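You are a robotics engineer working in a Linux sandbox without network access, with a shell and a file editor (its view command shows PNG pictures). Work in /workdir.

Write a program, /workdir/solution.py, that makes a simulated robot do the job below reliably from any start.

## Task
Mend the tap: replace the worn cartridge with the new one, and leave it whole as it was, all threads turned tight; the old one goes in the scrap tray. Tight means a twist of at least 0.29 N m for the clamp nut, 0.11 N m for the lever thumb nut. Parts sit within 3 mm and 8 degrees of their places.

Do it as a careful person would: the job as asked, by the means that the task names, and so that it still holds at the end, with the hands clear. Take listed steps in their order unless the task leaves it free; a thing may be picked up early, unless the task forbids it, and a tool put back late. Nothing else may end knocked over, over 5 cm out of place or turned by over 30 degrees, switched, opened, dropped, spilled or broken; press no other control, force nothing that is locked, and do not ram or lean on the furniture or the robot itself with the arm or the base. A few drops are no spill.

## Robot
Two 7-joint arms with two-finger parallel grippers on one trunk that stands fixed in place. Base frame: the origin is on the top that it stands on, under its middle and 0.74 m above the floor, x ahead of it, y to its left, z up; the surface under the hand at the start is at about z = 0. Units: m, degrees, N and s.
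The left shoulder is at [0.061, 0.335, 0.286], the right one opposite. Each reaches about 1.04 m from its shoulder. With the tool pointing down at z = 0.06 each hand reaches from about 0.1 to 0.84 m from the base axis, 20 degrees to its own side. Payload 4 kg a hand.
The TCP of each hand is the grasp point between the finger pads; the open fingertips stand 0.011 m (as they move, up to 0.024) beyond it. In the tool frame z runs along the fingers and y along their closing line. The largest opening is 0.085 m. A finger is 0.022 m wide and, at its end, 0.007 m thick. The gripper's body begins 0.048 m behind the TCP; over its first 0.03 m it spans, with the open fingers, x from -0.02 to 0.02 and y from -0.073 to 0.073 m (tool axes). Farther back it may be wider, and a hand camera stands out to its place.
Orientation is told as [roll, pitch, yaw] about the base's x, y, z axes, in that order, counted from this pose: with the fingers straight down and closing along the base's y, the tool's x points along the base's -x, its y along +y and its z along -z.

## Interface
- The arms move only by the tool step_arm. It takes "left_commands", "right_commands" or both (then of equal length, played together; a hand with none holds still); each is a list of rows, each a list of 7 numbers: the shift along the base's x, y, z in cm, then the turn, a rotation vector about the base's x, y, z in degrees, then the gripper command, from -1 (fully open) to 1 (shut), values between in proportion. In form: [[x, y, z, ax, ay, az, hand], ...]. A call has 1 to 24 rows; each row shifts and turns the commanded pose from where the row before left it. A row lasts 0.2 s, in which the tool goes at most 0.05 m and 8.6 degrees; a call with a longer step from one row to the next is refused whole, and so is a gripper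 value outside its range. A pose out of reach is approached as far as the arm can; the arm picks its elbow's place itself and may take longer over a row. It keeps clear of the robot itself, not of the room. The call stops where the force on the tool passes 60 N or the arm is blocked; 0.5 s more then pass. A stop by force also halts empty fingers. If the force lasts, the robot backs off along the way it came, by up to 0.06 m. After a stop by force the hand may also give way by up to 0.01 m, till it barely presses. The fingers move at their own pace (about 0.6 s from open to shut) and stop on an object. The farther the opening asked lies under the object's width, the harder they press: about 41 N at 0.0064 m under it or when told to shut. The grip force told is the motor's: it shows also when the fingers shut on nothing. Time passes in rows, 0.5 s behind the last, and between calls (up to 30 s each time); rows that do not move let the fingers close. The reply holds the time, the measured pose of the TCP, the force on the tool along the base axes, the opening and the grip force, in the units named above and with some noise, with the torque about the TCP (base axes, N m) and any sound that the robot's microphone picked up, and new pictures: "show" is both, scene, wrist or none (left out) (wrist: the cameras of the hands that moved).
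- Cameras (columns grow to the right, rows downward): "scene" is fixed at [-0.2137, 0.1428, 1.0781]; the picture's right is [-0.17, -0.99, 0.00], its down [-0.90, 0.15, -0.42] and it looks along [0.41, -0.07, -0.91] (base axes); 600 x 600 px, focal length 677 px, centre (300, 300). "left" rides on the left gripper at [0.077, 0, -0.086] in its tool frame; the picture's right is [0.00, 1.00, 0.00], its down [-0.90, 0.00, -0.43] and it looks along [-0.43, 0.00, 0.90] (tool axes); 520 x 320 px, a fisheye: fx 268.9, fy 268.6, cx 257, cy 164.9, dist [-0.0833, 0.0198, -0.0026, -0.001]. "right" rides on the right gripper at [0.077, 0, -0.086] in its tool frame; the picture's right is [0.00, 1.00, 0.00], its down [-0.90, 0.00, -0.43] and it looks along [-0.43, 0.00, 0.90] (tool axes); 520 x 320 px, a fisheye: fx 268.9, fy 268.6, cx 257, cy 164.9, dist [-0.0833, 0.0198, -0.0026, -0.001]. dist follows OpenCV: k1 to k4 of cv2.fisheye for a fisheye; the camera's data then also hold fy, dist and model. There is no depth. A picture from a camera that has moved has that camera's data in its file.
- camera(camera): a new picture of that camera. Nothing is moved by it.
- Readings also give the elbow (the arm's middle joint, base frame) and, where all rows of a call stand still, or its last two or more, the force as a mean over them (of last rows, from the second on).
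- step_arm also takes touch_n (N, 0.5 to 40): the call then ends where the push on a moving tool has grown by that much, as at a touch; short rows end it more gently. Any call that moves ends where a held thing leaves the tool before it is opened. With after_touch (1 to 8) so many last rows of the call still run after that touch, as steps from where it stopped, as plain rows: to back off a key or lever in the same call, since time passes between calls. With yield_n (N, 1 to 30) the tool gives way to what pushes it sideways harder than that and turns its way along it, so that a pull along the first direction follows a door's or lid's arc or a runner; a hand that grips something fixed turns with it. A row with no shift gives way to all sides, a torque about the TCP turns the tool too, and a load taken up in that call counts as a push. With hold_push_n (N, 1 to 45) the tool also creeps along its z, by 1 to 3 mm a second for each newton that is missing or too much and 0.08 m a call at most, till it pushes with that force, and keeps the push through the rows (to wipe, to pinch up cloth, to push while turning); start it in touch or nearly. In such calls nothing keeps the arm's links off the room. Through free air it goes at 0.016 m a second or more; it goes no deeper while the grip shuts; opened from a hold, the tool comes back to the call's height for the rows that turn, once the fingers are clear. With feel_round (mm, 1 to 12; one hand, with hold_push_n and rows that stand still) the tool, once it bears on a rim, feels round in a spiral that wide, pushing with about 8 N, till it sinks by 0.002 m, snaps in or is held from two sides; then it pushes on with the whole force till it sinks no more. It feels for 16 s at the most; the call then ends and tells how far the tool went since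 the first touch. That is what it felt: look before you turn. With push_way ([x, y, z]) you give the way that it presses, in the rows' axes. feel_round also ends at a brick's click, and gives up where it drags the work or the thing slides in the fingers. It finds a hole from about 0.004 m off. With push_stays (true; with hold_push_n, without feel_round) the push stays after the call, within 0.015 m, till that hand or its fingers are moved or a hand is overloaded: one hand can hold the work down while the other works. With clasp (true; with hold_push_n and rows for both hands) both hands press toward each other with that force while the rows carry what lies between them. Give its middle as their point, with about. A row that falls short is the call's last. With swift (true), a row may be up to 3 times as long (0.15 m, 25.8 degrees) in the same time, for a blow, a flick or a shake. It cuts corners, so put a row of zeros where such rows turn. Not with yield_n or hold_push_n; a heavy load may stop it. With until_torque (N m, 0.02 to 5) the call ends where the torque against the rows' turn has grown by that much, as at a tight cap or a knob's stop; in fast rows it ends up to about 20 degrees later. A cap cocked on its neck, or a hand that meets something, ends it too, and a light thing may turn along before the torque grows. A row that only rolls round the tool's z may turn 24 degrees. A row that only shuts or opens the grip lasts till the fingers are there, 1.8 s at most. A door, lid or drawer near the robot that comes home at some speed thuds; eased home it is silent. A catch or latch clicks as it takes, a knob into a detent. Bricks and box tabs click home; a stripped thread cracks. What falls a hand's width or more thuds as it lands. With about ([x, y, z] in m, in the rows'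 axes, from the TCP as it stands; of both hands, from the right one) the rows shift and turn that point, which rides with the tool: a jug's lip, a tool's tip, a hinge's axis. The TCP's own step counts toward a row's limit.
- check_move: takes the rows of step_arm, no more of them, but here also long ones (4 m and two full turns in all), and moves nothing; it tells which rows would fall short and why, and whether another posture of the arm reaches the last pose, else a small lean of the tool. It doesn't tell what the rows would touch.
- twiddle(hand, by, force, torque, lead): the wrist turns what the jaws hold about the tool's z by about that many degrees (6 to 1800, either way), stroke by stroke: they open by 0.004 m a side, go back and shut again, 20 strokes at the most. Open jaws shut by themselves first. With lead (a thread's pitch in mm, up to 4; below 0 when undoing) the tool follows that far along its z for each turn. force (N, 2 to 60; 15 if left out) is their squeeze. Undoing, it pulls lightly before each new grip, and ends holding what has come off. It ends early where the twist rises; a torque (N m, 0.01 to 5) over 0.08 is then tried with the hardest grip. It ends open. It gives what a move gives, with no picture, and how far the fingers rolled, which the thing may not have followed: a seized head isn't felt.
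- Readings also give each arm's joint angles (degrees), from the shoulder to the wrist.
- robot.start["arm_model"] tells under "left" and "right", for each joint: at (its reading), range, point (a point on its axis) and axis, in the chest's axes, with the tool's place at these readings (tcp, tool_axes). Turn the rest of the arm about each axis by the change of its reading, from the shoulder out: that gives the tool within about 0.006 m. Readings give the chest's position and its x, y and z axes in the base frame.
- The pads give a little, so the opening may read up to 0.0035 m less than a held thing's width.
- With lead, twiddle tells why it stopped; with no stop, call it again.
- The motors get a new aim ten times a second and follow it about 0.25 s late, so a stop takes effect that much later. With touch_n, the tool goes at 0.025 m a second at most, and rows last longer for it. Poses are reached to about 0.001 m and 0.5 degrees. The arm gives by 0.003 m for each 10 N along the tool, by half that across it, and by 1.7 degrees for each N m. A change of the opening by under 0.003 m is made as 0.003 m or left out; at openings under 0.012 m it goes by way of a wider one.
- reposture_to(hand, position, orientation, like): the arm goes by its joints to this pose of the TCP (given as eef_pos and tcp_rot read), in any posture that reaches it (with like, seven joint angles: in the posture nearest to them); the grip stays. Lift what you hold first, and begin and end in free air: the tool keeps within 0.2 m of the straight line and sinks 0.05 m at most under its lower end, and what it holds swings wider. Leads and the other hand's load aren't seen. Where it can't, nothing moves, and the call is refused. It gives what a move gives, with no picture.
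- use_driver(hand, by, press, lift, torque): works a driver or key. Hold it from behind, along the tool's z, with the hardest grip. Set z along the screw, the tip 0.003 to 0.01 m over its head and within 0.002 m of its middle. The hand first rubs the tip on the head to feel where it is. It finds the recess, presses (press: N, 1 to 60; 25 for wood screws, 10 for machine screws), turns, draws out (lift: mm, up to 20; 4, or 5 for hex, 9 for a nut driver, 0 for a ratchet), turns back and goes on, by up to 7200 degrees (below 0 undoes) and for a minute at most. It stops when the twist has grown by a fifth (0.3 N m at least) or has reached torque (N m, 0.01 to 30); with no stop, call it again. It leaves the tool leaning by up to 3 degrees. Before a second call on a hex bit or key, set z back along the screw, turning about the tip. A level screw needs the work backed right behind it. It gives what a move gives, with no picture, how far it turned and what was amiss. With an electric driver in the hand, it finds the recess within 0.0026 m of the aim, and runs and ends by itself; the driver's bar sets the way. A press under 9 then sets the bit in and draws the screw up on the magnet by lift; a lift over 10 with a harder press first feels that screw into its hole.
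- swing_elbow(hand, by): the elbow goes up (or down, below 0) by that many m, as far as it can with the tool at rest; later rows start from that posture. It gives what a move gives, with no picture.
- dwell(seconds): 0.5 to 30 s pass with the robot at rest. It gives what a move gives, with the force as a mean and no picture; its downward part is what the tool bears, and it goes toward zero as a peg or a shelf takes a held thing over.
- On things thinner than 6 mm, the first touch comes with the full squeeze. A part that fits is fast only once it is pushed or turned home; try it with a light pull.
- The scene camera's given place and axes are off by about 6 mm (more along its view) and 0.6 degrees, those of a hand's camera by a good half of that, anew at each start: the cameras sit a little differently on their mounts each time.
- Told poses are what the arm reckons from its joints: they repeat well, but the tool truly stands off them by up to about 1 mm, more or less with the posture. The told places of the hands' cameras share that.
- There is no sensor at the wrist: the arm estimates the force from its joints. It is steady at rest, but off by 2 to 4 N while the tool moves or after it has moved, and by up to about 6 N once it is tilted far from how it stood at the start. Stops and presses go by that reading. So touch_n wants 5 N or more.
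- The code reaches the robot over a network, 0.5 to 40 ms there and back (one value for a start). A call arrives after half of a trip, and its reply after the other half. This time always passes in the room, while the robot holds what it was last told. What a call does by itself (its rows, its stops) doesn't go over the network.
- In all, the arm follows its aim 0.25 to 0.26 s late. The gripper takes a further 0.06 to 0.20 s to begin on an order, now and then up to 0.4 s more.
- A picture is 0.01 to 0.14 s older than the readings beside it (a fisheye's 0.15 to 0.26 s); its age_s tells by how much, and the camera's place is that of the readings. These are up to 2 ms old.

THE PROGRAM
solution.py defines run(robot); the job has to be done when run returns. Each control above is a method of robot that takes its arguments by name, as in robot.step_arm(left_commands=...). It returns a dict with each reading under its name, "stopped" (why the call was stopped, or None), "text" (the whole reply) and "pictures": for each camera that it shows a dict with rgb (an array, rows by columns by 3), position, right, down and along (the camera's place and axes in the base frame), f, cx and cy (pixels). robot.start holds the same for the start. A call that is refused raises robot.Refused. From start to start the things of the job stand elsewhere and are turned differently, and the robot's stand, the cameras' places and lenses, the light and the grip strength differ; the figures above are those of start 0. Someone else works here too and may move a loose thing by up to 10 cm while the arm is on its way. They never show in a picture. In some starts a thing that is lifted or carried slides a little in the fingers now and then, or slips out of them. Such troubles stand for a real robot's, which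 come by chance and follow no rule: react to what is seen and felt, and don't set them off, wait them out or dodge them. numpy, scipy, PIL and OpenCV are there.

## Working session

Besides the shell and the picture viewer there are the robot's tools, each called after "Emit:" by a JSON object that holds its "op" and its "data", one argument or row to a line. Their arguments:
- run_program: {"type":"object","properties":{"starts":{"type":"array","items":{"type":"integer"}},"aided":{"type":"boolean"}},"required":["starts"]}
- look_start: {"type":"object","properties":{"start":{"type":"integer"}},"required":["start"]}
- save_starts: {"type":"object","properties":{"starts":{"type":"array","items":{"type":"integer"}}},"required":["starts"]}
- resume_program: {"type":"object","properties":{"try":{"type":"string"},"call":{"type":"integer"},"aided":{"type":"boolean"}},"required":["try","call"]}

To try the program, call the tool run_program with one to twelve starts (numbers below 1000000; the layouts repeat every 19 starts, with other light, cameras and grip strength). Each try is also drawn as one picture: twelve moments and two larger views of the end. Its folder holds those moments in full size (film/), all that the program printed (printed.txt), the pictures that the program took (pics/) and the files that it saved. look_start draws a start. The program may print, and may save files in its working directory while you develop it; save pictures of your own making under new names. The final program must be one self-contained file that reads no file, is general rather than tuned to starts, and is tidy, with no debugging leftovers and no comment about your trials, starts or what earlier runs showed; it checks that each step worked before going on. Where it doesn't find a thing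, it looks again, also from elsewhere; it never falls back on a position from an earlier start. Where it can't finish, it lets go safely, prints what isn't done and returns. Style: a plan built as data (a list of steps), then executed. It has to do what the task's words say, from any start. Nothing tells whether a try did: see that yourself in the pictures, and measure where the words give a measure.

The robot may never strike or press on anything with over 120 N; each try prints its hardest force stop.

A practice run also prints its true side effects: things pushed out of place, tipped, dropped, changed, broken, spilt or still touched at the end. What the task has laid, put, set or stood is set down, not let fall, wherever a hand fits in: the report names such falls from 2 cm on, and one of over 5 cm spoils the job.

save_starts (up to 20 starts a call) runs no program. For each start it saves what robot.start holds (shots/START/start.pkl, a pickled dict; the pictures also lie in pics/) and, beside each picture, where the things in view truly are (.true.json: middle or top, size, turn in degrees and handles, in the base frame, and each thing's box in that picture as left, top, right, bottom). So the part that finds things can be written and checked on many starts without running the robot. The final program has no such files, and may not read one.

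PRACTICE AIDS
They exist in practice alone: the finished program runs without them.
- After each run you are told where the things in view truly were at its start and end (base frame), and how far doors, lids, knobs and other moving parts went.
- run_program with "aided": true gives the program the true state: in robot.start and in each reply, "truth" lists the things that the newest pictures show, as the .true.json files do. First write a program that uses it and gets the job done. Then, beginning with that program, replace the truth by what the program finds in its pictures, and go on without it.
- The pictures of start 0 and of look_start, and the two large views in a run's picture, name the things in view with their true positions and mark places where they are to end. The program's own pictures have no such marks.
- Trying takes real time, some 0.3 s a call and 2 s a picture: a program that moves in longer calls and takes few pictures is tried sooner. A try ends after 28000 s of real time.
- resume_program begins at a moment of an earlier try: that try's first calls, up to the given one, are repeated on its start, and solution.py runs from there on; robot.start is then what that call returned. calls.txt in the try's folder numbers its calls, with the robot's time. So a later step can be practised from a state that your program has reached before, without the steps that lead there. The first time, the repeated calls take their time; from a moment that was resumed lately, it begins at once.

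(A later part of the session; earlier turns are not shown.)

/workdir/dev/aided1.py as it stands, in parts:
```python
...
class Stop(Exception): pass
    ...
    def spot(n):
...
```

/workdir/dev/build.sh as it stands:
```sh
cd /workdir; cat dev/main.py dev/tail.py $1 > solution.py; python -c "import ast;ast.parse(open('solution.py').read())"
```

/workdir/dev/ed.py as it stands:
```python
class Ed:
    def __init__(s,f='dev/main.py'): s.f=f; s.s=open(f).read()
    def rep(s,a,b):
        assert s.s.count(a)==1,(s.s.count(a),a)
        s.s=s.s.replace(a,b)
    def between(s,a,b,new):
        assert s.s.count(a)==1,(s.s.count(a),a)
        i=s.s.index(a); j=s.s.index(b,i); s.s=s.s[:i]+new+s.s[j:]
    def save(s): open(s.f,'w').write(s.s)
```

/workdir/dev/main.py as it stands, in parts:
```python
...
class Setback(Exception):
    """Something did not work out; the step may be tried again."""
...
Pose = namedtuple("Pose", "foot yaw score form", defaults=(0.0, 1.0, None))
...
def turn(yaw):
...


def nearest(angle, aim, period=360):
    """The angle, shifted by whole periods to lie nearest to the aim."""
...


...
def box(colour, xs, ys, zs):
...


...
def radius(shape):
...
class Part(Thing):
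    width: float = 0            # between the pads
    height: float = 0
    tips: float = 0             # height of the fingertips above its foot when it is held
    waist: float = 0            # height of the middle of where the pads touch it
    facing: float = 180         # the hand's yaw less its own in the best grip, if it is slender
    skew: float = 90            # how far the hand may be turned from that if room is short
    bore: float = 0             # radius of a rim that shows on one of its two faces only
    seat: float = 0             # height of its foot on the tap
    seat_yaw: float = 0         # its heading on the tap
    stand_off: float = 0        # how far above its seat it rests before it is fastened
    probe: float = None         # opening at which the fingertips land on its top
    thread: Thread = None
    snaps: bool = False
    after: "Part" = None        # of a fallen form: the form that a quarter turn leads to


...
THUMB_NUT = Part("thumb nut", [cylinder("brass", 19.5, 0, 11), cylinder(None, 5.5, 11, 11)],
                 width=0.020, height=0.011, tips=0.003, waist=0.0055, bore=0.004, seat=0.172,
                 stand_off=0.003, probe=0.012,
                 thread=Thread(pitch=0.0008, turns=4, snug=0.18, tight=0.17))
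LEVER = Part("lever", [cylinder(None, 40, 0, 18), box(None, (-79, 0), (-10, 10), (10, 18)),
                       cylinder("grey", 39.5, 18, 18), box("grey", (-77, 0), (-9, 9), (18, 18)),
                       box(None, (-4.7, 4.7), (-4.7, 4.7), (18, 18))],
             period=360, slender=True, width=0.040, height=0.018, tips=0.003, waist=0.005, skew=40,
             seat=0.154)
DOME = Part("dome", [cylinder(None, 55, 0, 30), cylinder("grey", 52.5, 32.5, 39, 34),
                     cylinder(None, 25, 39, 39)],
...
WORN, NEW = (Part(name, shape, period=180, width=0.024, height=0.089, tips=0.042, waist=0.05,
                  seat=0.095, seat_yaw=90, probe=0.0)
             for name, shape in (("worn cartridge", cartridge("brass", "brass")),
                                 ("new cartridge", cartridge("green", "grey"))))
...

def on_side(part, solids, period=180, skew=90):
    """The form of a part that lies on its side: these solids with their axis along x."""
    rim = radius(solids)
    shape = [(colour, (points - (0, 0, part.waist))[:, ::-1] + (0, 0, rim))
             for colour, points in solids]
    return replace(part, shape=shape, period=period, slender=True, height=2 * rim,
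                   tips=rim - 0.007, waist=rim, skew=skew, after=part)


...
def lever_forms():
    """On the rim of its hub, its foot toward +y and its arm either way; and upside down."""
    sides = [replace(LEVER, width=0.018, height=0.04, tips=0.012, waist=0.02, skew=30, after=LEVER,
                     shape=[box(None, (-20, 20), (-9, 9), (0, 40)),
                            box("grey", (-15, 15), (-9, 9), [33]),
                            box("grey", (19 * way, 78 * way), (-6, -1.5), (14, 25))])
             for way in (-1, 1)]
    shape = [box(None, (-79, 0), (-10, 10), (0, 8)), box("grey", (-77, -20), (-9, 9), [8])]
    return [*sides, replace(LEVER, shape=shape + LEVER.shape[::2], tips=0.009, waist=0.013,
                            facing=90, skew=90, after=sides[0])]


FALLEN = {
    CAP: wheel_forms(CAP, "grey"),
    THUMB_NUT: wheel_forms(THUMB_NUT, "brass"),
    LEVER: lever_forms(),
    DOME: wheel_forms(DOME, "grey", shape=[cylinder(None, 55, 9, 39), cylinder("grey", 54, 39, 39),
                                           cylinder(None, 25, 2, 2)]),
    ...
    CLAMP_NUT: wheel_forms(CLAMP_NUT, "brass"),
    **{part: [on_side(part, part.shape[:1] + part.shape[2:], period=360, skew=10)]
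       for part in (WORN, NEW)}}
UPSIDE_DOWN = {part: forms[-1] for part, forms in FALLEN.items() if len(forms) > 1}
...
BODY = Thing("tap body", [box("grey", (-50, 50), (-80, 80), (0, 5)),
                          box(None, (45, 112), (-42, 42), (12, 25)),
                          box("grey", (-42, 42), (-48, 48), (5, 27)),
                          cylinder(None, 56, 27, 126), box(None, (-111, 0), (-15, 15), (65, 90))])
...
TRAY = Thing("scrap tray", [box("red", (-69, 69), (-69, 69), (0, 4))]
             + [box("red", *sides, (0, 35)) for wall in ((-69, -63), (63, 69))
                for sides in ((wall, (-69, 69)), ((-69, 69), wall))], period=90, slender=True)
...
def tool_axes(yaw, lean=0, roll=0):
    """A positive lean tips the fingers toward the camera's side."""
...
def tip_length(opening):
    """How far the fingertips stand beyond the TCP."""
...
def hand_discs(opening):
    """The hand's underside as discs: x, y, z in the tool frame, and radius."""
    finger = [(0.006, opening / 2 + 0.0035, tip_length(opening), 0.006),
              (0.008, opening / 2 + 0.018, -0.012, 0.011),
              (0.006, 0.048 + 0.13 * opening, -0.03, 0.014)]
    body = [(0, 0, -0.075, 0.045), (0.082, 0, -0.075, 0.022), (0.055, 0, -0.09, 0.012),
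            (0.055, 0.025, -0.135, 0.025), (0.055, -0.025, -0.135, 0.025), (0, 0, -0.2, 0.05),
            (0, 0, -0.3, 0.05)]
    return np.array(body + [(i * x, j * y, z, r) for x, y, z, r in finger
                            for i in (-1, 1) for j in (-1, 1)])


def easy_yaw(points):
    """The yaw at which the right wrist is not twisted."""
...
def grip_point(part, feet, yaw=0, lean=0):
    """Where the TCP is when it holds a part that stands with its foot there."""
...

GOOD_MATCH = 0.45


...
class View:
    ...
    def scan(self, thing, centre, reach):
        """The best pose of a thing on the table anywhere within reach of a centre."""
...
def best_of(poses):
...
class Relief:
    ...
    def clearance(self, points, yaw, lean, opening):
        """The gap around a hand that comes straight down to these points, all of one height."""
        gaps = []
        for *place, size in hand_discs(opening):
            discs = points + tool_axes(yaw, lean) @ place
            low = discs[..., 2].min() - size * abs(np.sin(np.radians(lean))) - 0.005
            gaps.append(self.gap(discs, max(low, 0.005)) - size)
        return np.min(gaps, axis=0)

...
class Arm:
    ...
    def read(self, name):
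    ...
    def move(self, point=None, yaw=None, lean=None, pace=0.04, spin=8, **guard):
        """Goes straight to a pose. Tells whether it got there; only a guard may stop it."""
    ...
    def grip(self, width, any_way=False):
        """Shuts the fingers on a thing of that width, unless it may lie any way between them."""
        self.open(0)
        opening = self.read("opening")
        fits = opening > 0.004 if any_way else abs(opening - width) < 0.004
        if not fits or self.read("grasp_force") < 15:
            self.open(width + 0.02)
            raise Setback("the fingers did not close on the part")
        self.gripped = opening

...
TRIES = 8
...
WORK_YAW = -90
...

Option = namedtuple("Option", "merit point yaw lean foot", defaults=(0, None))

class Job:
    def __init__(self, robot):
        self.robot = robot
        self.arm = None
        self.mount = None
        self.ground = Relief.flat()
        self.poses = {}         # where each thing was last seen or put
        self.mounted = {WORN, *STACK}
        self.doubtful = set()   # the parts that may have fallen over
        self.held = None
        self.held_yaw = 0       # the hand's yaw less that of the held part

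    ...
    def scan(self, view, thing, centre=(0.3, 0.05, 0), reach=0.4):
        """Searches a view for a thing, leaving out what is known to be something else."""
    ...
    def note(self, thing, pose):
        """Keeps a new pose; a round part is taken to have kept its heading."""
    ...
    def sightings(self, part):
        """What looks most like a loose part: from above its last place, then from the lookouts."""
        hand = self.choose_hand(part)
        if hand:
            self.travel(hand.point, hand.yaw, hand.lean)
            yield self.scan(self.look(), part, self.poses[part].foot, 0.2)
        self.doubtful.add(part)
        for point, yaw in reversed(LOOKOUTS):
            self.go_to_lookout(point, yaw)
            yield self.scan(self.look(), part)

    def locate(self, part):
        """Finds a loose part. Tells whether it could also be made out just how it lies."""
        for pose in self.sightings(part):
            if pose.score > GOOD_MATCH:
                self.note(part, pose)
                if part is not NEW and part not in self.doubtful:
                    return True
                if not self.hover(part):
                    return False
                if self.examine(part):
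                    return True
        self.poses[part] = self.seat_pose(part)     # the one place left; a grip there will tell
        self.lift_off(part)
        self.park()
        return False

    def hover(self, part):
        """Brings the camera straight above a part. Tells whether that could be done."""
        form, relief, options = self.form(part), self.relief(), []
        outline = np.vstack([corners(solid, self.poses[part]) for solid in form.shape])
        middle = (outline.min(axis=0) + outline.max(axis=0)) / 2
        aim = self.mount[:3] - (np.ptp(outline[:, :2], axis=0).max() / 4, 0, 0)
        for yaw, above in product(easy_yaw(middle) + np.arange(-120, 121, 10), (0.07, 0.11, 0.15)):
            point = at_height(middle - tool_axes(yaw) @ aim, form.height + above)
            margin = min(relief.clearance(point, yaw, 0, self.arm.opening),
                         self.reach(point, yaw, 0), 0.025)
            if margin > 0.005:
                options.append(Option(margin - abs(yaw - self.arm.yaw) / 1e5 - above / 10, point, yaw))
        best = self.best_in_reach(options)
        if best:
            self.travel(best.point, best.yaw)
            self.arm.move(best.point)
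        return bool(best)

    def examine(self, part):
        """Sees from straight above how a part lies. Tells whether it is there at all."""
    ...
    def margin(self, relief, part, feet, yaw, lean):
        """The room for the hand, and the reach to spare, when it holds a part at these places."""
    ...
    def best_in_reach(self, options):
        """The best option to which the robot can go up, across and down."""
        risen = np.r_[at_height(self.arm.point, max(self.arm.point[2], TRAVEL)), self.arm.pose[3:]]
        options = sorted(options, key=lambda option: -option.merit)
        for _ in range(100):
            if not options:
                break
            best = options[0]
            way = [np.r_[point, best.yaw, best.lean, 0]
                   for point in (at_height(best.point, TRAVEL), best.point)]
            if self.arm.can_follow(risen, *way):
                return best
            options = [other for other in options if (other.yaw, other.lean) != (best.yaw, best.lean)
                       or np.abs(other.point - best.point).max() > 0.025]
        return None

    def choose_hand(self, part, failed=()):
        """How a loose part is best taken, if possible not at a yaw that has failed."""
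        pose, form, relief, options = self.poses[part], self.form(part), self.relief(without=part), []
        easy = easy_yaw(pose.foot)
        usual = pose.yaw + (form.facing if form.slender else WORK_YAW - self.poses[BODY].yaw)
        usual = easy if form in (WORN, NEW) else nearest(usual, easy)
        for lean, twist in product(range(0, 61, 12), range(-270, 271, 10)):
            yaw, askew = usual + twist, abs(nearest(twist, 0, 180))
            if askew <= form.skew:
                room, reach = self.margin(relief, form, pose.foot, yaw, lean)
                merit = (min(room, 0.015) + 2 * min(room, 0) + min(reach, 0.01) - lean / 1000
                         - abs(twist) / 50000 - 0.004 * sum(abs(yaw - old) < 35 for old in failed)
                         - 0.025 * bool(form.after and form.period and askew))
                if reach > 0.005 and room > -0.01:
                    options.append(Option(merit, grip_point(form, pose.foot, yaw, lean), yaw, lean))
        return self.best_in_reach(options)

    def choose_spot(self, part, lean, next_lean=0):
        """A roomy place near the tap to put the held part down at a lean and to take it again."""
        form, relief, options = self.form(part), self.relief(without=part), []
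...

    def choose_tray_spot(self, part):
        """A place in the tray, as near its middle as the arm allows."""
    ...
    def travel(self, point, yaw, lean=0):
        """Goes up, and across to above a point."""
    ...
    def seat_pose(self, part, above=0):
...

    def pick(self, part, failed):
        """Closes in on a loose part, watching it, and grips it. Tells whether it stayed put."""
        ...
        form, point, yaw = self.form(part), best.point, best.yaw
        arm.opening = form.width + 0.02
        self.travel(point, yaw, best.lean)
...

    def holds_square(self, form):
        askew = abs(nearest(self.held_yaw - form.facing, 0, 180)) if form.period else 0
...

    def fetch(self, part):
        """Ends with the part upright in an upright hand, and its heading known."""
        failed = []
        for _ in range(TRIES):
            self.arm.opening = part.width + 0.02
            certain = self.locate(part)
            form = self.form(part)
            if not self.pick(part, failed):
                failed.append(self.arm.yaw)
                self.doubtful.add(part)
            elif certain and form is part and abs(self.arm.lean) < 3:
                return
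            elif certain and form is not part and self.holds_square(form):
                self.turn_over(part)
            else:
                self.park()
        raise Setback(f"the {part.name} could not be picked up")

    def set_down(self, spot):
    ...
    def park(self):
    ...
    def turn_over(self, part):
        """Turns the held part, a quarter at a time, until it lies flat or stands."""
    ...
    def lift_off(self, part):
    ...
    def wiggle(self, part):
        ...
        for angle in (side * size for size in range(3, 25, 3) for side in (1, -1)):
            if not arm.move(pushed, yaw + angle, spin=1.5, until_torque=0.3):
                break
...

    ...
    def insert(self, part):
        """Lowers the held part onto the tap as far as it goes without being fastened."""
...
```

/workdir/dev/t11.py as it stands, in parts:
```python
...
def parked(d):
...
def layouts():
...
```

View /workdir/dev/a.png

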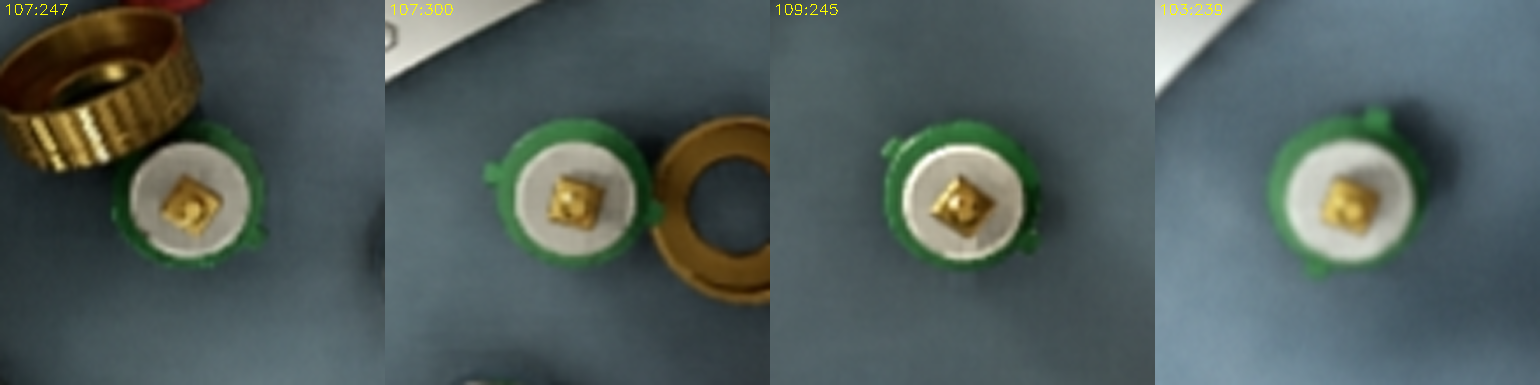

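```bash
cd /workdir && cat > dev/e6.py <<'E'
import sys; sys.path.insert(0,'dev')
from ed import Ed
e=Ed()
e.rep('''    bore: float = 0             # radius''','''    holds: tuple = ()           # other places to take it by: how far along its x, and how wide
    bore: float = 0             # radius''')
e.rep('''             seat=0.154)
''','''             holds=((-0.05, 0.02),), seat=0.154)
''')
e.rep('''def on_side(part, solids, period=180, skew=90):''','''def on_side(part, solids, period=180, **changes):''')
e.rep('''tips=rim - 0.007, waist=rim, skew=skew, after=part)''','''tips=rim - 0.007, waist=rim, after=part, **changes)''')
e.between('''    sides = [replace(LEVER, width=0.018''','FALLEN = {','''    lever = replace(LEVER, holds=())
    sides = [replace(lever, width=0.018, height=0.04, tips=0.012, waist=0.02, skew=30, after=LEVER,
                     shape=[box(None, (-20, 20), (-9, 9), (0, 40)),
                            box("grey", (-15, 15), (-9, 9), [33]),
                            box("grey", (19 * way, 78 * way), (-6, -1.5), (14, 25))])
             for way in (-1, 1)]
    shape = [box(None, (-79, 0), (-10, 10), (0, 8)), box("grey", (-77, -20), (-9, 9), [8])]
    return [*sides, replace(lever, shape=shape + LEVER.shape[::2], tips=0.009, waist=0.013,
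                            facing=90, skew=90, after=sides[0])]


def held_elsewhere(form, shift, width):
    """The same form, told from another place at which it is gripped, only to be moved."""
    shape = [(colour, points - shift) for colour, points in form.shape]
    return replace(form, shape=shape, width=width, holds=(), after=None)


''')
e.rep('''    **{part: [on_side(part, part.shape[:1] + part.shape[2:], period=360, skew=10)]
       for part in (WORN, NEW)}}''','''    **{part: [on_side(part, part.shape[:1] + part.shape[2:], period=360, skew=10,
                      holds=((-0.037, 0.035),))] for part in (WORN, NEW)}}''')
e.rep('''    """The hand's underside as discs: x, y, z in the tool frame, and radius."""
    finger = [(0.006, opening / 2 + 0.0035, tip_length(opening), 0.006),
''','''    """The hand's underside as discs: x, y, z in the tool frame, and radius.

    The fingertips are there twice, as they stand and after they have closed by 2 cm.
    """
    finger = [(0.006, opening / 2 + 0.0035, tip_length(opening), 0.006),
              (0.006, opening / 2 - 0.0065, tip_length(opening), 0.006),
''')
e.rep('''    body = [(0, 0, -0.075, 0.045), (0.082, 0, -0.075, 0.022), (0.055, 0, -0.09, 0.012),
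            (0.055, 0.025, -0.135, 0.025), (0.055, -0.025, -0.135, 0.025), (0, 0, -0.2, 0.05),
            (0, 0, -0.3, 0.05)]''','''    body = [(0, 0, -0.075, 0.045), (0, 0, -0.1, 0.054), (0, 0, -0.2, 0.05), (0, 0, -0.3, 0.05),
            (0.082, 0, -0.075, 0.022), (0.055, 0, -0.09, 0.012),
            (0.055, 0.025, -0.135, 0.025), (0.055, -0.025, -0.135, 0.025)]''')
e.rep('''        gaps = []
        for *place, size in hand_discs(opening):
            discs = points + tool_axes(yaw, lean) @ place
''','''        axes, gaps = tool_axes(yaw, lean), []
        for *place, size in hand_discs(opening):
            discs = points + axes @ place
''')
e.rep('GOOD_MATCH = 0.45\n','GOOD_MATCH, SURE_MATCH = 0.45, 0.6\n')
e.rep('''        opening = self.read("opening")
        fits = opening > 0.004 if any_way else abs(opening - width) < 0.004
        if not fits or self.read("grasp_force") < 15:''','''        opening, least = self.read("opening"), 0.005 if any_way else width - 0.004
        if not least < opening < width + 0.0015 or self.read("grasp_force") < 15:''')
e.rep('''        """Shuts the fingers on a thing of that width, unless it may lie any way between them."""''','''        """Shuts the fingers on a thing of that width, or less if it may lie any way."""''')
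e.rep('''"merit point yaw lean foot", defaults=(0, None))''','''"merit point yaw lean foot form", defaults=(0, None, None))''')
e.rep('''        self.held = None
        self.held_yaw = 0 ''','''        self.blocked = []       # the ways in which the hand has failed to get at a part
        self.held = None
        self.held_yaw = 0 ''')
e.between('''        for pose in self.sightings(part):''','    def hover(','''        unchecked = []
        for pose in self.sightings(part):
            if pose.score > GOOD_MATCH:
                self.note(part, pose)
                if part is not NEW and part not in self.doubtful:
                    return True
                if not self.hover(part):
                    unchecked.append(pose)
                elif self.examine(part):
                    return True
        if best_of(unchecked).score > SURE_MATCH:
            self.note(part, best_of(unchecked))
        else:
            self.poses[part] = self.seat_pose(part)     # the one place left; a grip there will tell
            self.lift_off(part)
            self.park()
        return False

''')
e.between('    def choose_hand(self, part, failed=()):','    def choose_spot(','''    def choose_hand(self, part):
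        """How a loose part is best taken: upright, by its middle and in a way not yet blocked."""
        pose, form, relief, options = self.poses[part], self.form(part), self.relief(without=part), []
        easy = easy_yaw(pose.foot)
        usual = pose.yaw + (form.facing if form.slender else WORK_YAW - self.poses[BODY].yaw)
        usual = easy if form in (WORN, NEW) else nearest(usual, easy)
        holds = [(along, form.width) for along in (0, -0.007, 0.007)] + [*form.holds]
        for twist, (along, width) in product(range(-270, 271, 10), holds):
            yaw, askew = usual + twist, abs(nearest(twist, 0, 180))
            if askew > form.skew:
                continue
            shift = turn(0 if form.slender else yaw - pose.yaw) @ (along, 0, 0)
            foot = pose.foot + turn(pose.yaw) @ shift
            held = held_elsewhere(form, shift, width) if along else form
            cost = abs(twist) / 50000 + 0.015 * bool(along) + 0.02 * bool(form.after and askew and form.period)
            for lean in range(0, 61, 12):
                room, reach = self.margin(relief, held, foot, yaw, lean)
                failures = sum(old.lean == lean and abs(old.yaw - yaw) < 35
                               and np.linalg.norm(old.foot - foot) < 0.004 for old in self.blocked)
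                merit = (min(room, 0.015) + 3 * min(room, 0) + min(reach, 0.01) - lean / 1000
                         - 0.015 * failures - cost)
                if reach > 0.005 and room > -0.01:
                    options.append(Option(merit, grip_point(held, foot, yaw, lean), yaw, lean, foot, held))
        return self.best_in_reach(options)

''')
e.between('    def pick(self, part, failed):','        arm.opening = form.width + 0.02','''    def pick(self, part, hand):
        """Closes in on a loose part, watching it, and grips it. Tells whether that could be done."""
        arm, form, point, yaw = self.arm, hand.form, hand.point, hand.yaw
        self.poses[part] = self.poses[part]._replace(foot=hand.foot, form=form)
''')
i=e.s.index('    def pick(self'); k=e.s.index('    def holds_square')
e.s=e.s[:i]+e.s[i:k].replace('best.lean','hand.lean')+e.s[k:]
e.between('''        failed = []
        for _ in range(TRIES):''','''            else:
                self.park()
        raise Setback(f"the {part.name} could not''','''        for _ in range(TRIES):
            self.arm.opening = part.width + 0.02
            certain, hand = self.locate(part), self.choose_hand(part)
            if not hand:
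                raise Setback(f"the {part.name} is out of reach")
            self.blocked.append(hand)
            if not self.pick(part, hand):
                self.doubtful.add(part)
                continue
            self.blocked.pop()
            if certain and hand.form is part and not hand.lean:
                return
            if certain and hand.form.after and self.holds_square(hand.form):
                self.turn_over(part)
''')
e.rep('arm.move(pushed, yaw + angle, spin=1.5, until_torque=0.3)','arm.move(pushed, yaw + angle, 0, spin=1.5, until_torque=0.45)')
e.save()
E
cp dev/main.py dev/main_v5.py; python dev/e6.py && cat > dev/t13.py <<'E'
import sys,time; sys.path.insert(0,'dev')
from t11 import *
class A:
    point=np.array([.3,0,.25]); pose=np.r_[point,-90,0,0]
    def can_follow(s,*p): return True
def trial(d,part,pose,n=5):
    j=parked(d); j.arm=A(); j.poses[part]=pose
    for _ in range(n):
        t=time.time(); h=j.choose_hand(part)
        if not h: print('none'); break
        print(f'{time.time()-t:.1f}s merit {h.merit:.3f} yaw {h.yaw:.0f} lean {h.lean} shift',np.round((h.foot-pose.foot)*1000),'w',h.form.width,'room',np.round(j.margin(j.relief(without=part),h.form,h.foot,h.yaw,h.lean),3)); j.blocked.append(h)
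    print()
trial('runs/034_start101',WORN,Pose(np.array([.247,.069,0]),117,form=FALLEN[WORN][0]))
trial('runs/034_start108',NEW,Pose(np.array([.211,.191,0]),80,form=FALLEN[NEW][0]))
trial('runs/034_start100',THUMB_NUT,Pose(np.array([.361,.160,.005]),0))
trial('runs/034_start105',THUMB_NUT,Pose(np.array([.203,-.020,0]),0))
trial('runs/034_start104',LEVER,Pose(np.array([-.007,-.181,0]),98.5))
E
python dev/t13.py
```

```text
0.2s merit 0.010 yaw -63 lean 0 shift [ 17. -33.   0.] w 0.035 room [0.02 0.09]
0.2s merit 0.006 yaw -243 lean 0 shift [ 17. -33.   0.] w 0.035 room [0.02 0.03]
0.2s merit -0.002 yaw -63 lean 12 shift [ 17. -33.   0.] w 0.035 room [0.02 0.06]
0.2s merit -0.005 yaw -63 lean 0 shift [ 17. -33.   0.] w 0.035 room [0.02 0.09]
0.2s merit -0.006 yaw -243 lean 12 shift [ 17. -33.   0.] w 0.035 room [0.02 0.03]

0.2s merit -0.001 yaw -100 lean 0 shift [ -6. -36.   0.] w 0.035 room [0.   0.14]
0.2s merit -0.006 yaw -100 lean 12 shift [ -6. -36.   0.] w 0.035 room [0.01 0.07]
0.2s merit -0.014 yaw -100 lean 0 shift [0. 0. 0.] w 0.024 room [-0.01  0.13]
0.2s merit -0.016 yaw -100 lean 0 shift [ -6. -36.   0.] w 0.035 room [0.   0.14]
0.2s merit -0.021 yaw -100 lean 12 shift [ -6. -36.   0.] w 0.035 room [0.01 0.07]

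0.8s merit -0.006 yaw -110 lean 0 shift [-2. -7.  0.] w 0.02 room [-0.   0.1]
0.8s merit -0.006 yaw -110 lean 12 shift [0. 0. 0.] w 0.02 room [-0.   0.1]
0.8s merit -0.006 yaw -210 lean 0 shift [ 6. -4.  0.] w 0.02 room [0.   0.06]
0.8s merit -0.007 yaw -250 lean 0 shift [ 2. -7.  0.] w 0.02 room [0.   0.02]
0.7s merit -0.010 yaw -20 lean 0 shift [ 7. -2.  0.] w 0.02 room [-0.    0.05]

0.7s merit 0.005 yaw -120 lean 0 shift [0. 0. 0.] w 0.02 room [-0.    0.07]
0.7s merit 0.002 yaw -120 lean 0 shift [4. 6. 0.] w 0.02 room [0.01 0.07]
0.6s merit -0.010 yaw -120 lean 0 shift [0. 0. 0.] w 0.02 room [-0.    0.07]
0.7s merit -0.013 yaw -120 lean 0 shift [4. 6. 0.] w 0.02 room [0.01 0.07]
0.7s merit -0.014 yaw -80 lean 0 shift [0. 0. 0.] w 0.02 room [-0.01  0.07]

0.4s merit -0.029 yaw 58 lean 36 shift [  7. -49.   0.] w 0.02 room [0.01 0.03]
0.5s merit -0.041 yaw 58 lean 48 shift [  7. -49.   0.] w 0.02 room [0.02 0.03]
0.5s merit -0.044 yaw 58 lean 36 shift [  7. -49.   0.] w 0.02 room [0.01 0.03]
0.5s merit -0.056 yaw 58 lean 48 shift [  7. -49.   0.] w 0.02 room [0.02 0.03]
0.5s merit -0.056 yaw 58 lean 60 shift [  7. -49.   0.] w 0.02 room [0.01 0.02]
```

```bash
cd /workdir && bash dev/build.sh && python -c "import solution" && rm -f log.txt
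```

```text
(no output)
```

Emit:
{"op": "run_program", "data": {
  "starts": [200,201,202,203,204,205,206,207,208,209,210,211]
}}

```text
start 200: the program ran to its end; ended at 934 s after 550 calls; force stops 0; side effects: none; picture: runs/035_start200/film.png
truly, at the start (base frame, m): new cartridge middle [0.194, 0.137, 0.044], turned -50.0 degrees; tap lever middle [0.295, 0.23, 0.163], turned -90.0 degrees; tap dome middle [0.325, 0.23, 0.131], turned -90.0 degrees; lever cap middle [0.325, 0.23, 0.181], turned -90.0 degrees; scrap tray top [0.196, -0.109, 0.004], turned -120.0 degrees; leaflet middle [0.605, 0.162, 0.133], turned -92.0 degrees; scrap tray middle [0.196, -0.109, 0.018], turned -120.0 degrees
truly, at the end (base frame, m): new cartridge middle [0.325, 0.23, 0.139], turned -90.0 degrees; tap lever middle [0.295, 0.23, 0.163], turned -90.0 degrees; tap dome middle [0.325, 0.23, 0.131], turned -91.0 degrees; lever cap middle [0.325, 0.23, 0.181], turned -89.0 degrees; worn cartridge middle [0.195, -0.109, 0.048], turned -92.0 degrees; scrap tray top [0.196, -0.109, 0.004], turned -120.0 degrees; scrap tray middle [0.196, -0.109, 0.018], turned -120.0 degrees
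The tap is mended and the worn cartridge is in the scrap tray.
t 934 calls 550 elbow -0.35 0 setbacks

start 201: the program ran to its end; ended at 938 s after 562 calls; force stops 0; side effects: none; picture: runs/035_start201/film.png
truly, at the start (base frame, m): new cartridge middle [0.374, -0.005, 0.044], turned 131.0 degrees; tap lever middle [0.295, 0.13, 0.163], turned -90.0 degrees; tap dome middle [0.325, 0.13, 0.131], turned -90.0 degrees; lever cap middle [0.325, 0.13, 0.181], turned -90.0 degrees; scrap tray top [0.205, -0.092, 0.004], turned 46.0 degrees; leaflet middle [0.587, 0.241, 0.133], turned -95.0 degrees
truly, at the end (base frame, m): new cartridge middle [0.325, 0.131, 0.139], turned 89.0 degrees; tap lever middle [0.295, 0.131, 0.163], turned -90.0 degrees; tap dome middle [0.325, 0.13, 0.131], turned -90.0 degrees; lever cap middle [0.325, 0.13, 0.181], turned -90.0 degrees; worn cartridge middle [0.207, -0.091, 0.048], turned -92.0 degrees; scrap tray top [0.205, -0.092, 0.004], turned 46.0 degrees; scrap tray middle [0.205, -0.092, 0.018], turned 46.0 degrees
The tap is mended and the worn cartridge is in the scrap tray.
t 938 calls 562 elbow -0.33 0 setbacks

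start 202: the program ran to its end; ended at 922 s after 551 calls; force stops 0; side effects: none; picture: runs/035_start202/film.png
truly, at the start (base frame, m): new cartridge middle [0.28, 0.034, 0.044], turned 16.0 degrees; tap lever middle [0.245, 0.18, 0.163], turned -90.0 degrees; tap dome middle [0.275, 0.18, 0.131], turned -90.0 degrees; lever cap middle [0.275, 0.18, 0.181], turned -90.0 degrees; scrap tray top [0.282, -0.142, 0.004], turned -87.0 degrees; leaflet middle [0.524, 0.102, 0.133], turned -93.0 degrees
truly, at the end (base frame, m): new cartridge middle [0.275, 0.181, 0.139], turned 91.0 degrees; tap lever middle [0.245, 0.181, 0.163], turned -90.0 degrees; tap dome middle [0.275, 0.18, 0.131], turned -91.0 degrees; lever cap middle [0.275, 0.18, 0.181], turned -90.0 degrees; worn cartridge middle [0.285, -0.142, 0.048], turned -79.0 degrees; scrap tray top [0.282, -0.142, 0.004], turned -87.0 degrees; leaflet middle [0.524, 0.102, 0.133], turned -93.0 degrees; scrap tray middle [0.282, -0.142, 0.018], turned -87.0 degrees
The tap is mended and the worn cartridge is in the scrap tray.
t 922 calls 551 elbow -0.33 0 setbacks

start 203: the program ran to its end; ended at 938 s after 557 calls; force stops 0; side effects: none; picture: runs/035_start203/film.png
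truly, at the start (base frame, m): new cartridge middle [0.249, 0.056, 0.044], turned 171.0 degrees; tap lever middle [0.245, 0.23, 0.163], turned -90.0 degrees; tap dome middle [0.275, 0.23, 0.131], turned -90.0 degrees; lever cap middle [0.275, 0.23, 0.181], turned -90.0 degrees; scrap tray top [0.168, -0.097, 0.004], turned -86.0 degrees; leaflet middle [0.496, 0.186, 0.133], turned -93.0 degrees; scrap tray middle [0.168, -0.097, 0.018], turned -86.0 degrees
truly, at the end (base frame, m): new cartridge middle [0.275, 0.231, 0.139], turned 91.0 degrees; tap lever middle [0.245, 0.23, 0.163], turned -90.0 degrees; tap dome middle [0.275, 0.23, 0.131], turned -95.0 degrees; lever cap middle [0.275, 0.23, 0.181], turned -90.0 degrees; worn cartridge middle [0.169, -0.097, 0.048], turned -84.0 degrees; scrap tray top [0.168, -0.096, 0.004], turned -86.0 degrees; leaflet middle [0.496, 0.186, 0.133], turned -93.0 degrees
The tap is mended and the worn cartridge is in the scrap tray.
t 938 calls 557 elbow -0.35 0 setbacks

start 204: the program ran to its end; ended at 903 s after 539 calls; force stops 0; side effects: none; picture: runs/035_start204/film.png
truly, at the start (base frame, m): new cartridge middle [0.244, -0.057, 0.044], turned -70.0 degrees; tap lever middle [0.295, 0.18, 0.163], turned -90.0 degrees; tap dome middle [0.325, 0.18, 0.131], turned -90.0 degrees; lever cap middle [0.325, 0.18, 0.181], turned -90.0 degrees; scrap tray top [0.435, -0.159, 0.004], turned -108.0 degrees; scrap tray middle [0.435, -0.159, 0.018], turned -108.0 degrees; leaflet middle [0.587, 0.263, 0.133], turned -93.0 degrees
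truly, at the end (base frame, m): new cartridge middle [0.325, 0.18, 0.139], turned -92.0 degrees; tap lever middle [0.295, 0.18, 0.163], turned -91.0 degrees; tap dome middle [0.325, 0.18, 0.131], turned -91.0 degrees; lever cap middle [0.325, 0.18, 0.181], turned -89.0 degrees; worn cartridge middle [0.436, -0.158, 0.048], turned -95.0 degrees; scrap tray top [0.435, -0.159, 0.004], turned -108.0 degrees
The tap is mended and the worn cartridge is in the scrap tray.
t 904 calls 539 elbow -0.35 0 setbacks

start 205: the program ran to its end; ended at 924 s after 563 calls; force stops 0; side effects: none; picture: runs/035_start205/film.png
truly, at the start (base frame, m): new cartridge middle [0.174, -0.082, 0.044], turned -130.0 degrees; tap lever middle [0.195, 0.08, 0.163], turned -90.0 degrees; tap dome middle [0.225, 0.08, 0.131], turned -90.0 degrees; lever cap middle [0.225, 0.08, 0.181], turned -90.0 degrees; scrap tray top [0.271, -0.239, 0.004], turned -76.0 degrees; leaflet middle [0.505, 0.034, 0.133], turned -92.0 degrees; scrap tray middle [0.271, -0.239, 0.018], turned -76.0 degrees
truly, at the end (base frame, m): new cartridge middle [0.225, 0.081, 0.139], turned -89.0 degrees; tap lever middle [0.195, 0.08, 0.163], turned -89.0 degrees; tap dome middle [0.225, 0.08, 0.131], turned -90.0 degrees; lever cap middle [0.225, 0.08, 0.181], turned -90.0 degrees; worn cartridge middle [0.28, -0.218, 0.048], turned -93.0 degrees; scrap tray top [0.271, -0.239, 0.004], turned -76.0 degrees; leaflet middle [0.505, 0.034, 0.133], turned -92.0 degrees
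The tap is mended and the worn cartridge is in the scrap tray.
t 924 calls 563 elbow -0.38 0 setbacks

start 206: the program ran to its end; ended at 1025 s after 609 calls; force stops 0; side effects: none; picture: runs/035_start206/film.png
truly, at the start (base frame, m): new cartridge middle [0.278, 0.033, 0.044], turned -134.0 degrees; tap lever middle [0.245, 0.18, 0.163], turned -90.0 degrees; tap dome middle [0.275, 0.18, 0.131], turned -90.0 degrees; lever cap middle [0.275, 0.18, 0.181], turned -90.0 degrees; scrap tray top [0.272, -0.113, 0.004], turned -105.0 degrees; leaflet middle [0.559, 0.122, 0.133], turned -92.0 degrees; scrap tray middle [0.272, -0.113, 0.018], turned -105.0 degrees
truly, at the end (base frame, m): new cartridge middle [0.275, 0.18, 0.139], turned -90.0 degrees; tap lever middle [0.246, 0.18, 0.163], turned -90.0 degrees; tap dome middle [0.275, 0.18, 0.131], turned -84.0 degrees; lever cap middle [0.275, 0.18, 0.181], turned -78.0 degrees; worn cartridge middle [0.274, -0.113, 0.048], turned -105.0 degrees; scrap tray top [0.272, -0.113, 0.004], turned -105.0 degrees; leaflet middle [0.559, 0.122, 0.133], turned -92.0 degrees; scrap tray middle [0.272, -0.113, 0.018], turned -105.0 degrees
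The tap is mended and the worn cartridge is in the scrap tray.
t 1025 calls 609 elbow -0.33 2 setbacks

start 207: the program ran to its end; ended at 964 s after 553 calls; force stops 0; side effects: none; picture: runs/035_start207/film.png
truly, at the start (base frame, m): new cartridge middle [0.338, 0.065, 0.044], turned 109.0 degrees; tap lever middle [0.295, 0.23, 0.163], turned -90.0 degrees; tap dome middle [0.325, 0.23, 0.131], turned -90.0 degrees; lever cap middle [0.325, 0.23, 0.181], turned -90.0 degrees; scrap tray top [0.185, 0.007, 0.004], turned -113.0 degrees; leaflet middle [0.551, 0.136, 0.133], turned -104.0 degrees; scrap tray middle [0.185, 0.007, 0.018], turned -113.0 degrees
truly, at the end (base frame, m): new cartridge middle [0.325, 0.23, 0.139], turned 89.0 degrees; tap lever middle [0.295, 0.23, 0.163], turned -91.0 degrees; tap dome middle [0.325, 0.23, 0.131], turned -88.0 degrees; lever cap middle [0.325, 0.23, 0.181], turned -90.0 degrees; worn cartridge middle [0.186, 0.008, 0.048], turned -81.0 degrees; scrap tray top [0.185, 0.007, 0.004], turned -113.0 degrees; leaflet middle [0.551, 0.136, 0.133], turned -104.0 degrees; scrap tray middle [0.185, 0.007, 0.018], turned -113.0 degrees
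The tap is mended and the worn cartridge is in the scrap tray.
t 964 calls 553 elbow -0.33 0 setbacks

start 208: the program ran to its end; ended at 907 s after 538 calls; force stops 0; side effects: none; picture: runs/035_start208/film.png
truly, at the start (base frame, m): new cartridge middle [0.253, -0.061, 0.044], turned -29.0 degrees; tap lever middle [0.295, 0.08, 0.163], turned -90.0 degrees; tap dome middle [0.325, 0.08, 0.131], turned -90.0 degrees; lever cap middle [0.325, 0.08, 0.181], turned -90.0 degrees; scrap tray top [0.284, -0.225, 0.004], turned -97.0 degrees; leaflet middle [0.555, 0.029, 0.133], turned -100.0 degrees
truly, at the end (base frame, m): new cartridge middle [0.325, 0.08, 0.139], turned -89.0 degrees; tap lever middle [0.295, 0.08, 0.163], turned -90.0 degrees; tap dome middle [0.325, 0.08, 0.131], turned -90.0 degrees; lever cap middle [0.325, 0.08, 0.181], turned -90.0 degrees; worn cartridge middle [0.285, -0.226, 0.048], turned -94.0 degrees; scrap tray top [0.284, -0.225, 0.004], turned -97.0 degrees; leaflet middle [0.555, 0.029, 0.133], turned -100.0 degrees
The tap is mended and the worn cartridge is in the scrap tray.
t 907 calls 538 elbow -0.35 0 setbacks

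start 209: the program ran to its end; ended at 907 s after 545 calls; force stops 0; side effects: none; picture: runs/035_start209/film.png
truly, at the start (base frame, m): new cartridge middle [0.097, 0.1, 0.044], turned -7.0 degrees; tap lever middle [0.195, 0.13, 0.163], turned -90.0 degrees; tap dome middle [0.225, 0.13, 0.131], turned -90.0 degrees; lever cap middle [0.225, 0.13, 0.181], turned -90.0 degrees; scrap tray top [0.273, -0.185, 0.004], turned -116.0 degrees; leaflet middle [0.498, 0.252, 0.133], turned -87.0 degrees; scrap tray middle [0.273, -0.185, 0.018], turned -116.0 degrees
truly, at the end (base frame, m): new cartridge middle [0.225, 0.13, 0.139], turned -90.0 degrees; tap lever middle [0.195, 0.13, 0.163], turned -89.0 degrees; tap dome middle [0.225, 0.13, 0.131], turned -92.0 degrees; lever cap middle [0.225, 0.13, 0.181], turned -90.0 degrees; worn cartridge middle [0.271, -0.184, 0.048], turned -86.0 degrees; scrap tray top [0.273, -0.185, 0.004], turned -116.0 degrees
The tap is mended and the worn cartridge is in the scrap tray.
t 907 calls 545 elbow -0.35 0 setbacks

start 210: the program ran to its end; ended at 1205 s after 692 calls; force stops 0; side effects: none; picture: runs/035_start210/film.png
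truly, at the start (base frame, m): new cartridge middle [0.126, 0.127, 0.044], turned -168.0 degrees; tap lever middle [0.245, 0.18, 0.163], turned -90.0 degrees; tap dome middle [0.275, 0.18, 0.131], turned -90.0 degrees; lever cap middle [0.275, 0.18, 0.181], turned -90.0 degrees; scrap tray top [0.173, -0.164, 0.004], turned -74.0 degrees; leaflet middle [0.521, 0.163, 0.133], turned -85.0 degrees
truly, at the end (base frame, m): new cartridge middle [0.275, 0.181, 0.139], turned 87.0 degrees; tap lever middle [0.245, 0.181, 0.163], turned -89.0 degrees; tap dome middle [0.275, 0.18, 0.131], turned -91.0 degrees; lever cap middle [0.275, 0.18, 0.181], turned -90.0 degrees; worn cartridge middle [0.199, -0.119, 0.048], turned -94.0 degrees; scrap tray top [0.173, -0.164, 0.004], turned -74.0 degrees; leaflet middle [0.521, 0.163, 0.133], turned -85.0 degrees
The tap is mended and the worn cartridge is in the scrap tray.
t 1205 calls 692 elbow -0.42 1 setbacks

start 211: the program ran to its end; ended at 938 s after 544 calls; force stops 0; side effects: none; picture: runs/035_start211/film.png
truly, at the start (base frame, m): new cartridge middle [0.213, 0.089, 0.044], turned -91.0 degrees; tap lever middle [0.245, 0.28, 0.163], turned -90.0 degrees; tap dome middle [0.275, 0.28, 0.131], turned -90.0 degrees; lever cap middle [0.275, 0.28, 0.181], turned -90.0 degrees; scrap tray top [0.238, -0.077, 0.004], turned -117.0 degrees; leaflet middle [0.508, 0.402, 0.133], turned -92.0 degrees; scrap tray middle [0.238, -0.077, 0.018], turned -117.0 degrees
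truly, at the end (base frame, m): new cartridge middle [0.275, 0.28, 0.139], turned -91.0 degrees; tap lever middle [0.245, 0.28, 0.163], turned -90.0 degrees; tap dome middle [0.275, 0.28, 0.131], turned -89.0 degrees; lever cap middle [0.275, 0.28, 0.181], turned -90.0 degrees; worn cartridge middle [0.238, -0.078, 0.048], turned -95.0 degrees; scrap tray top [0.238, -0.077, 0.004], turned -117.0 degrees; scrap tray middle [0.238, -0.077, 0.018], turned -117.0 degrees
The tap is mended and the worn cartridge is in the scrap tray.
t 938 calls 544 elbow -0.32 0 setbacks
```

```bash
cd /workdir; python dev/sum.py 'runs/035_*' | grep -v "^== "; for f in runs/035_*/log.txt; do grep -E "rose to the torque" $f | sed -E "s/.* T (\S+) .*\[(.*)/\2/" | cut -c1-170 | tr '\n' '|' | cut -c1-400; echo; done | head -3; ls runs/035_start210; grep -c "rose to the torque" runs/035_*/log.txt | tr '\n' ' '
```

```text
   put worn cartridge : [part slipped in fingers]
   fit lever : Lup.85/? [part slipped in fingers] Lup.79/? Xup.82/?
   fit new cartridge : Lup.61/? Xup.63/? [part slipped in fingers] Lside.52/? Xside.71/? park Lside.64/? Xside.70/? tumb Lup.65/? Xup.70/?
'fingers rolled: 2.0', 'strokes: 2', 'stopped: the twist at the wrist rose to the torque asked for']|'fingers rolled: 2.0', 'strokes: 2', 'stopped: the twist at the wrist rose to the torque asked for']|

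'fingers rolled: 1.0', 'strokes: 2', 'stopped: the twist at the wrist rose to the torque asked for']|'fingers rolled: 16.0', 'strokes: 2', 'stopped: the twist at the wrist rose to the torque asked for']|
003_survey.pkl
005_survey.pkl
007_survey.pkl
009_look.pkl
011_look.pkl
013_look.pkl
029_look.pkl
033_look.pkl
218_look.pkl
225_look.pkl
228_look.pkl
233_look.pkl
239_look.pkl
242_look.pkl
245_look.pkl
254_look.pkl
256_look.pkl
260_look.pkl
266_look.pkl
269_look.pkl
272_look.pkl
285_look.pkl
289_look.pkl
295_look.pkl
298_look.pkl
301_look.pkl
333_look.pkl
337_look.pkl
343_look.pkl
346_look.pkl
349_look.pkl
387_look.pkl
392_look.pkl
395_look.pkl
467_look.pkl
472_look.pkl
475_look.pkl
491_look.pkl
496_look.pkl
499_look.pkl
502_look.pkl
534_look.pkl
539_look.pkl
542_look.pkl
555_look.pkl
558_look.pkl
563_look.pkl
566_look.pkl
656_look.pkl
661_look.pkl
664_look.pkl
calls.txt
film
film.png
log.txt
pics
printed.txt
solution.py
runs/035_start200/log.txt:2 runs/035_start201/log.txt:2 runs/035_start202/log.txt:2 runs/035_start203/log.txt:2 runs/035_start204/log.txt:2 runs/035_start205/log.txt:2 runs/035_start206/log.txt:2 runs/035_start207/log.txt:2 runs/035_start208/log.txt:2 runs/035_start209/log.txt:2 runs/035_start210/log.txt:2 runs/035_start211/log.txt:2 
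```

View /workdir/runs/035_start210/film.png

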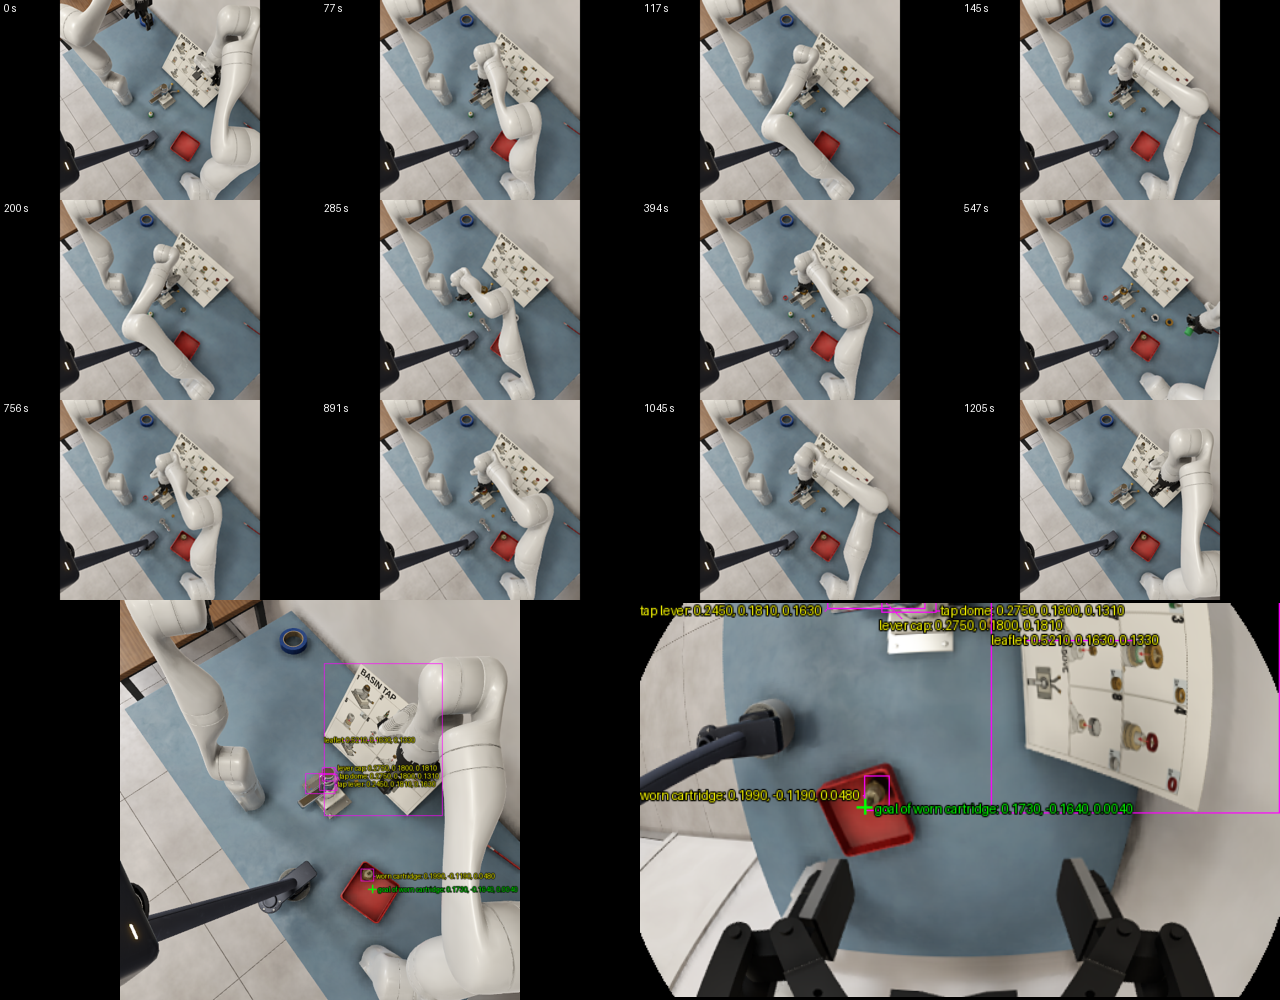

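```bash
cd /workdir && cp dev/main.py dev/main_v6.py && cat > dev/e7.py <<'E'
import sys; sys.path.insert(0,'dev')
from ed import Ed
e=Ed()
e.between('''            for yaw in easy_yaw(foot) + np.arange(-60, 91, 30):''','''        return self.best_in_reach(options)

    # Handling''','''            for yaw, lean in product(easy_yaw(foot) + np.arange(-60, 91, 30), (0, -4, -8)):
                merit = (5 * min(*self.margin(relief, part, foot, yaw, lean), 0.012) - np.hypot(x, y)
                         - abs(lean) / 500 - abs(yaw - self.arm.yaw) / 1e5)
                options.append(Option(merit, grip_point(part, foot, yaw, lean), yaw, lean, foot))
''')
e.rep('''            self.travel(spot.point, spot.yaw)
            seen = self.scan(''','''            self.travel(spot.point, spot.yaw, spot.lean)
            seen = self.scan(''')
e.save()
E
python dev/e7.py && python - <<'E'
import sys; sys.path.insert(0,'dev')
from t11 import *
class A:
    point=np.array([.3,0,.25]); pose=np.r_[point,-90,0,0]; yaw=-90
    def can_follow(s,*p): return True
for s,d in layouts():
    j=parked(d); j.arm=A(); h=j.choose_tray_spot(WORN); print(s,np.round((h.foot-j.poses[TRAY].foot)[:2]*1000),h.lean,round(h.yaw),round(h.merit,3),end='; ')
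E
bash dev/build.sh dev/x3.py
```

```text
39 [0. 0.] -8 -94 0.044; 40 [0. 0.] 0 -95 0.06; 42 [0. 0.] 0 -80 0.06; 43 [0. 0.] 0 -101 0.06; 44 [0. 0.] 0 -75 0.06; 45 [0. 0.] 0 -98 0.06; 46 [0. 0.] 0 -77 0.06; 47 [0. 0.] 0 -87 0.06; 48 [0. 0.] 0 -92 0.06; 49 [0. 0.] 0 -91 0.06; 50 [0. 0.] 0 -80 0.06; 51 [0. 0.] 0 -85 0.06; 109 [0. 0.] 0 -95 0.06; 110 [0. 0.] -4 -97 0.052; 111 [0. 0.] 0 -104 0.06; 
```

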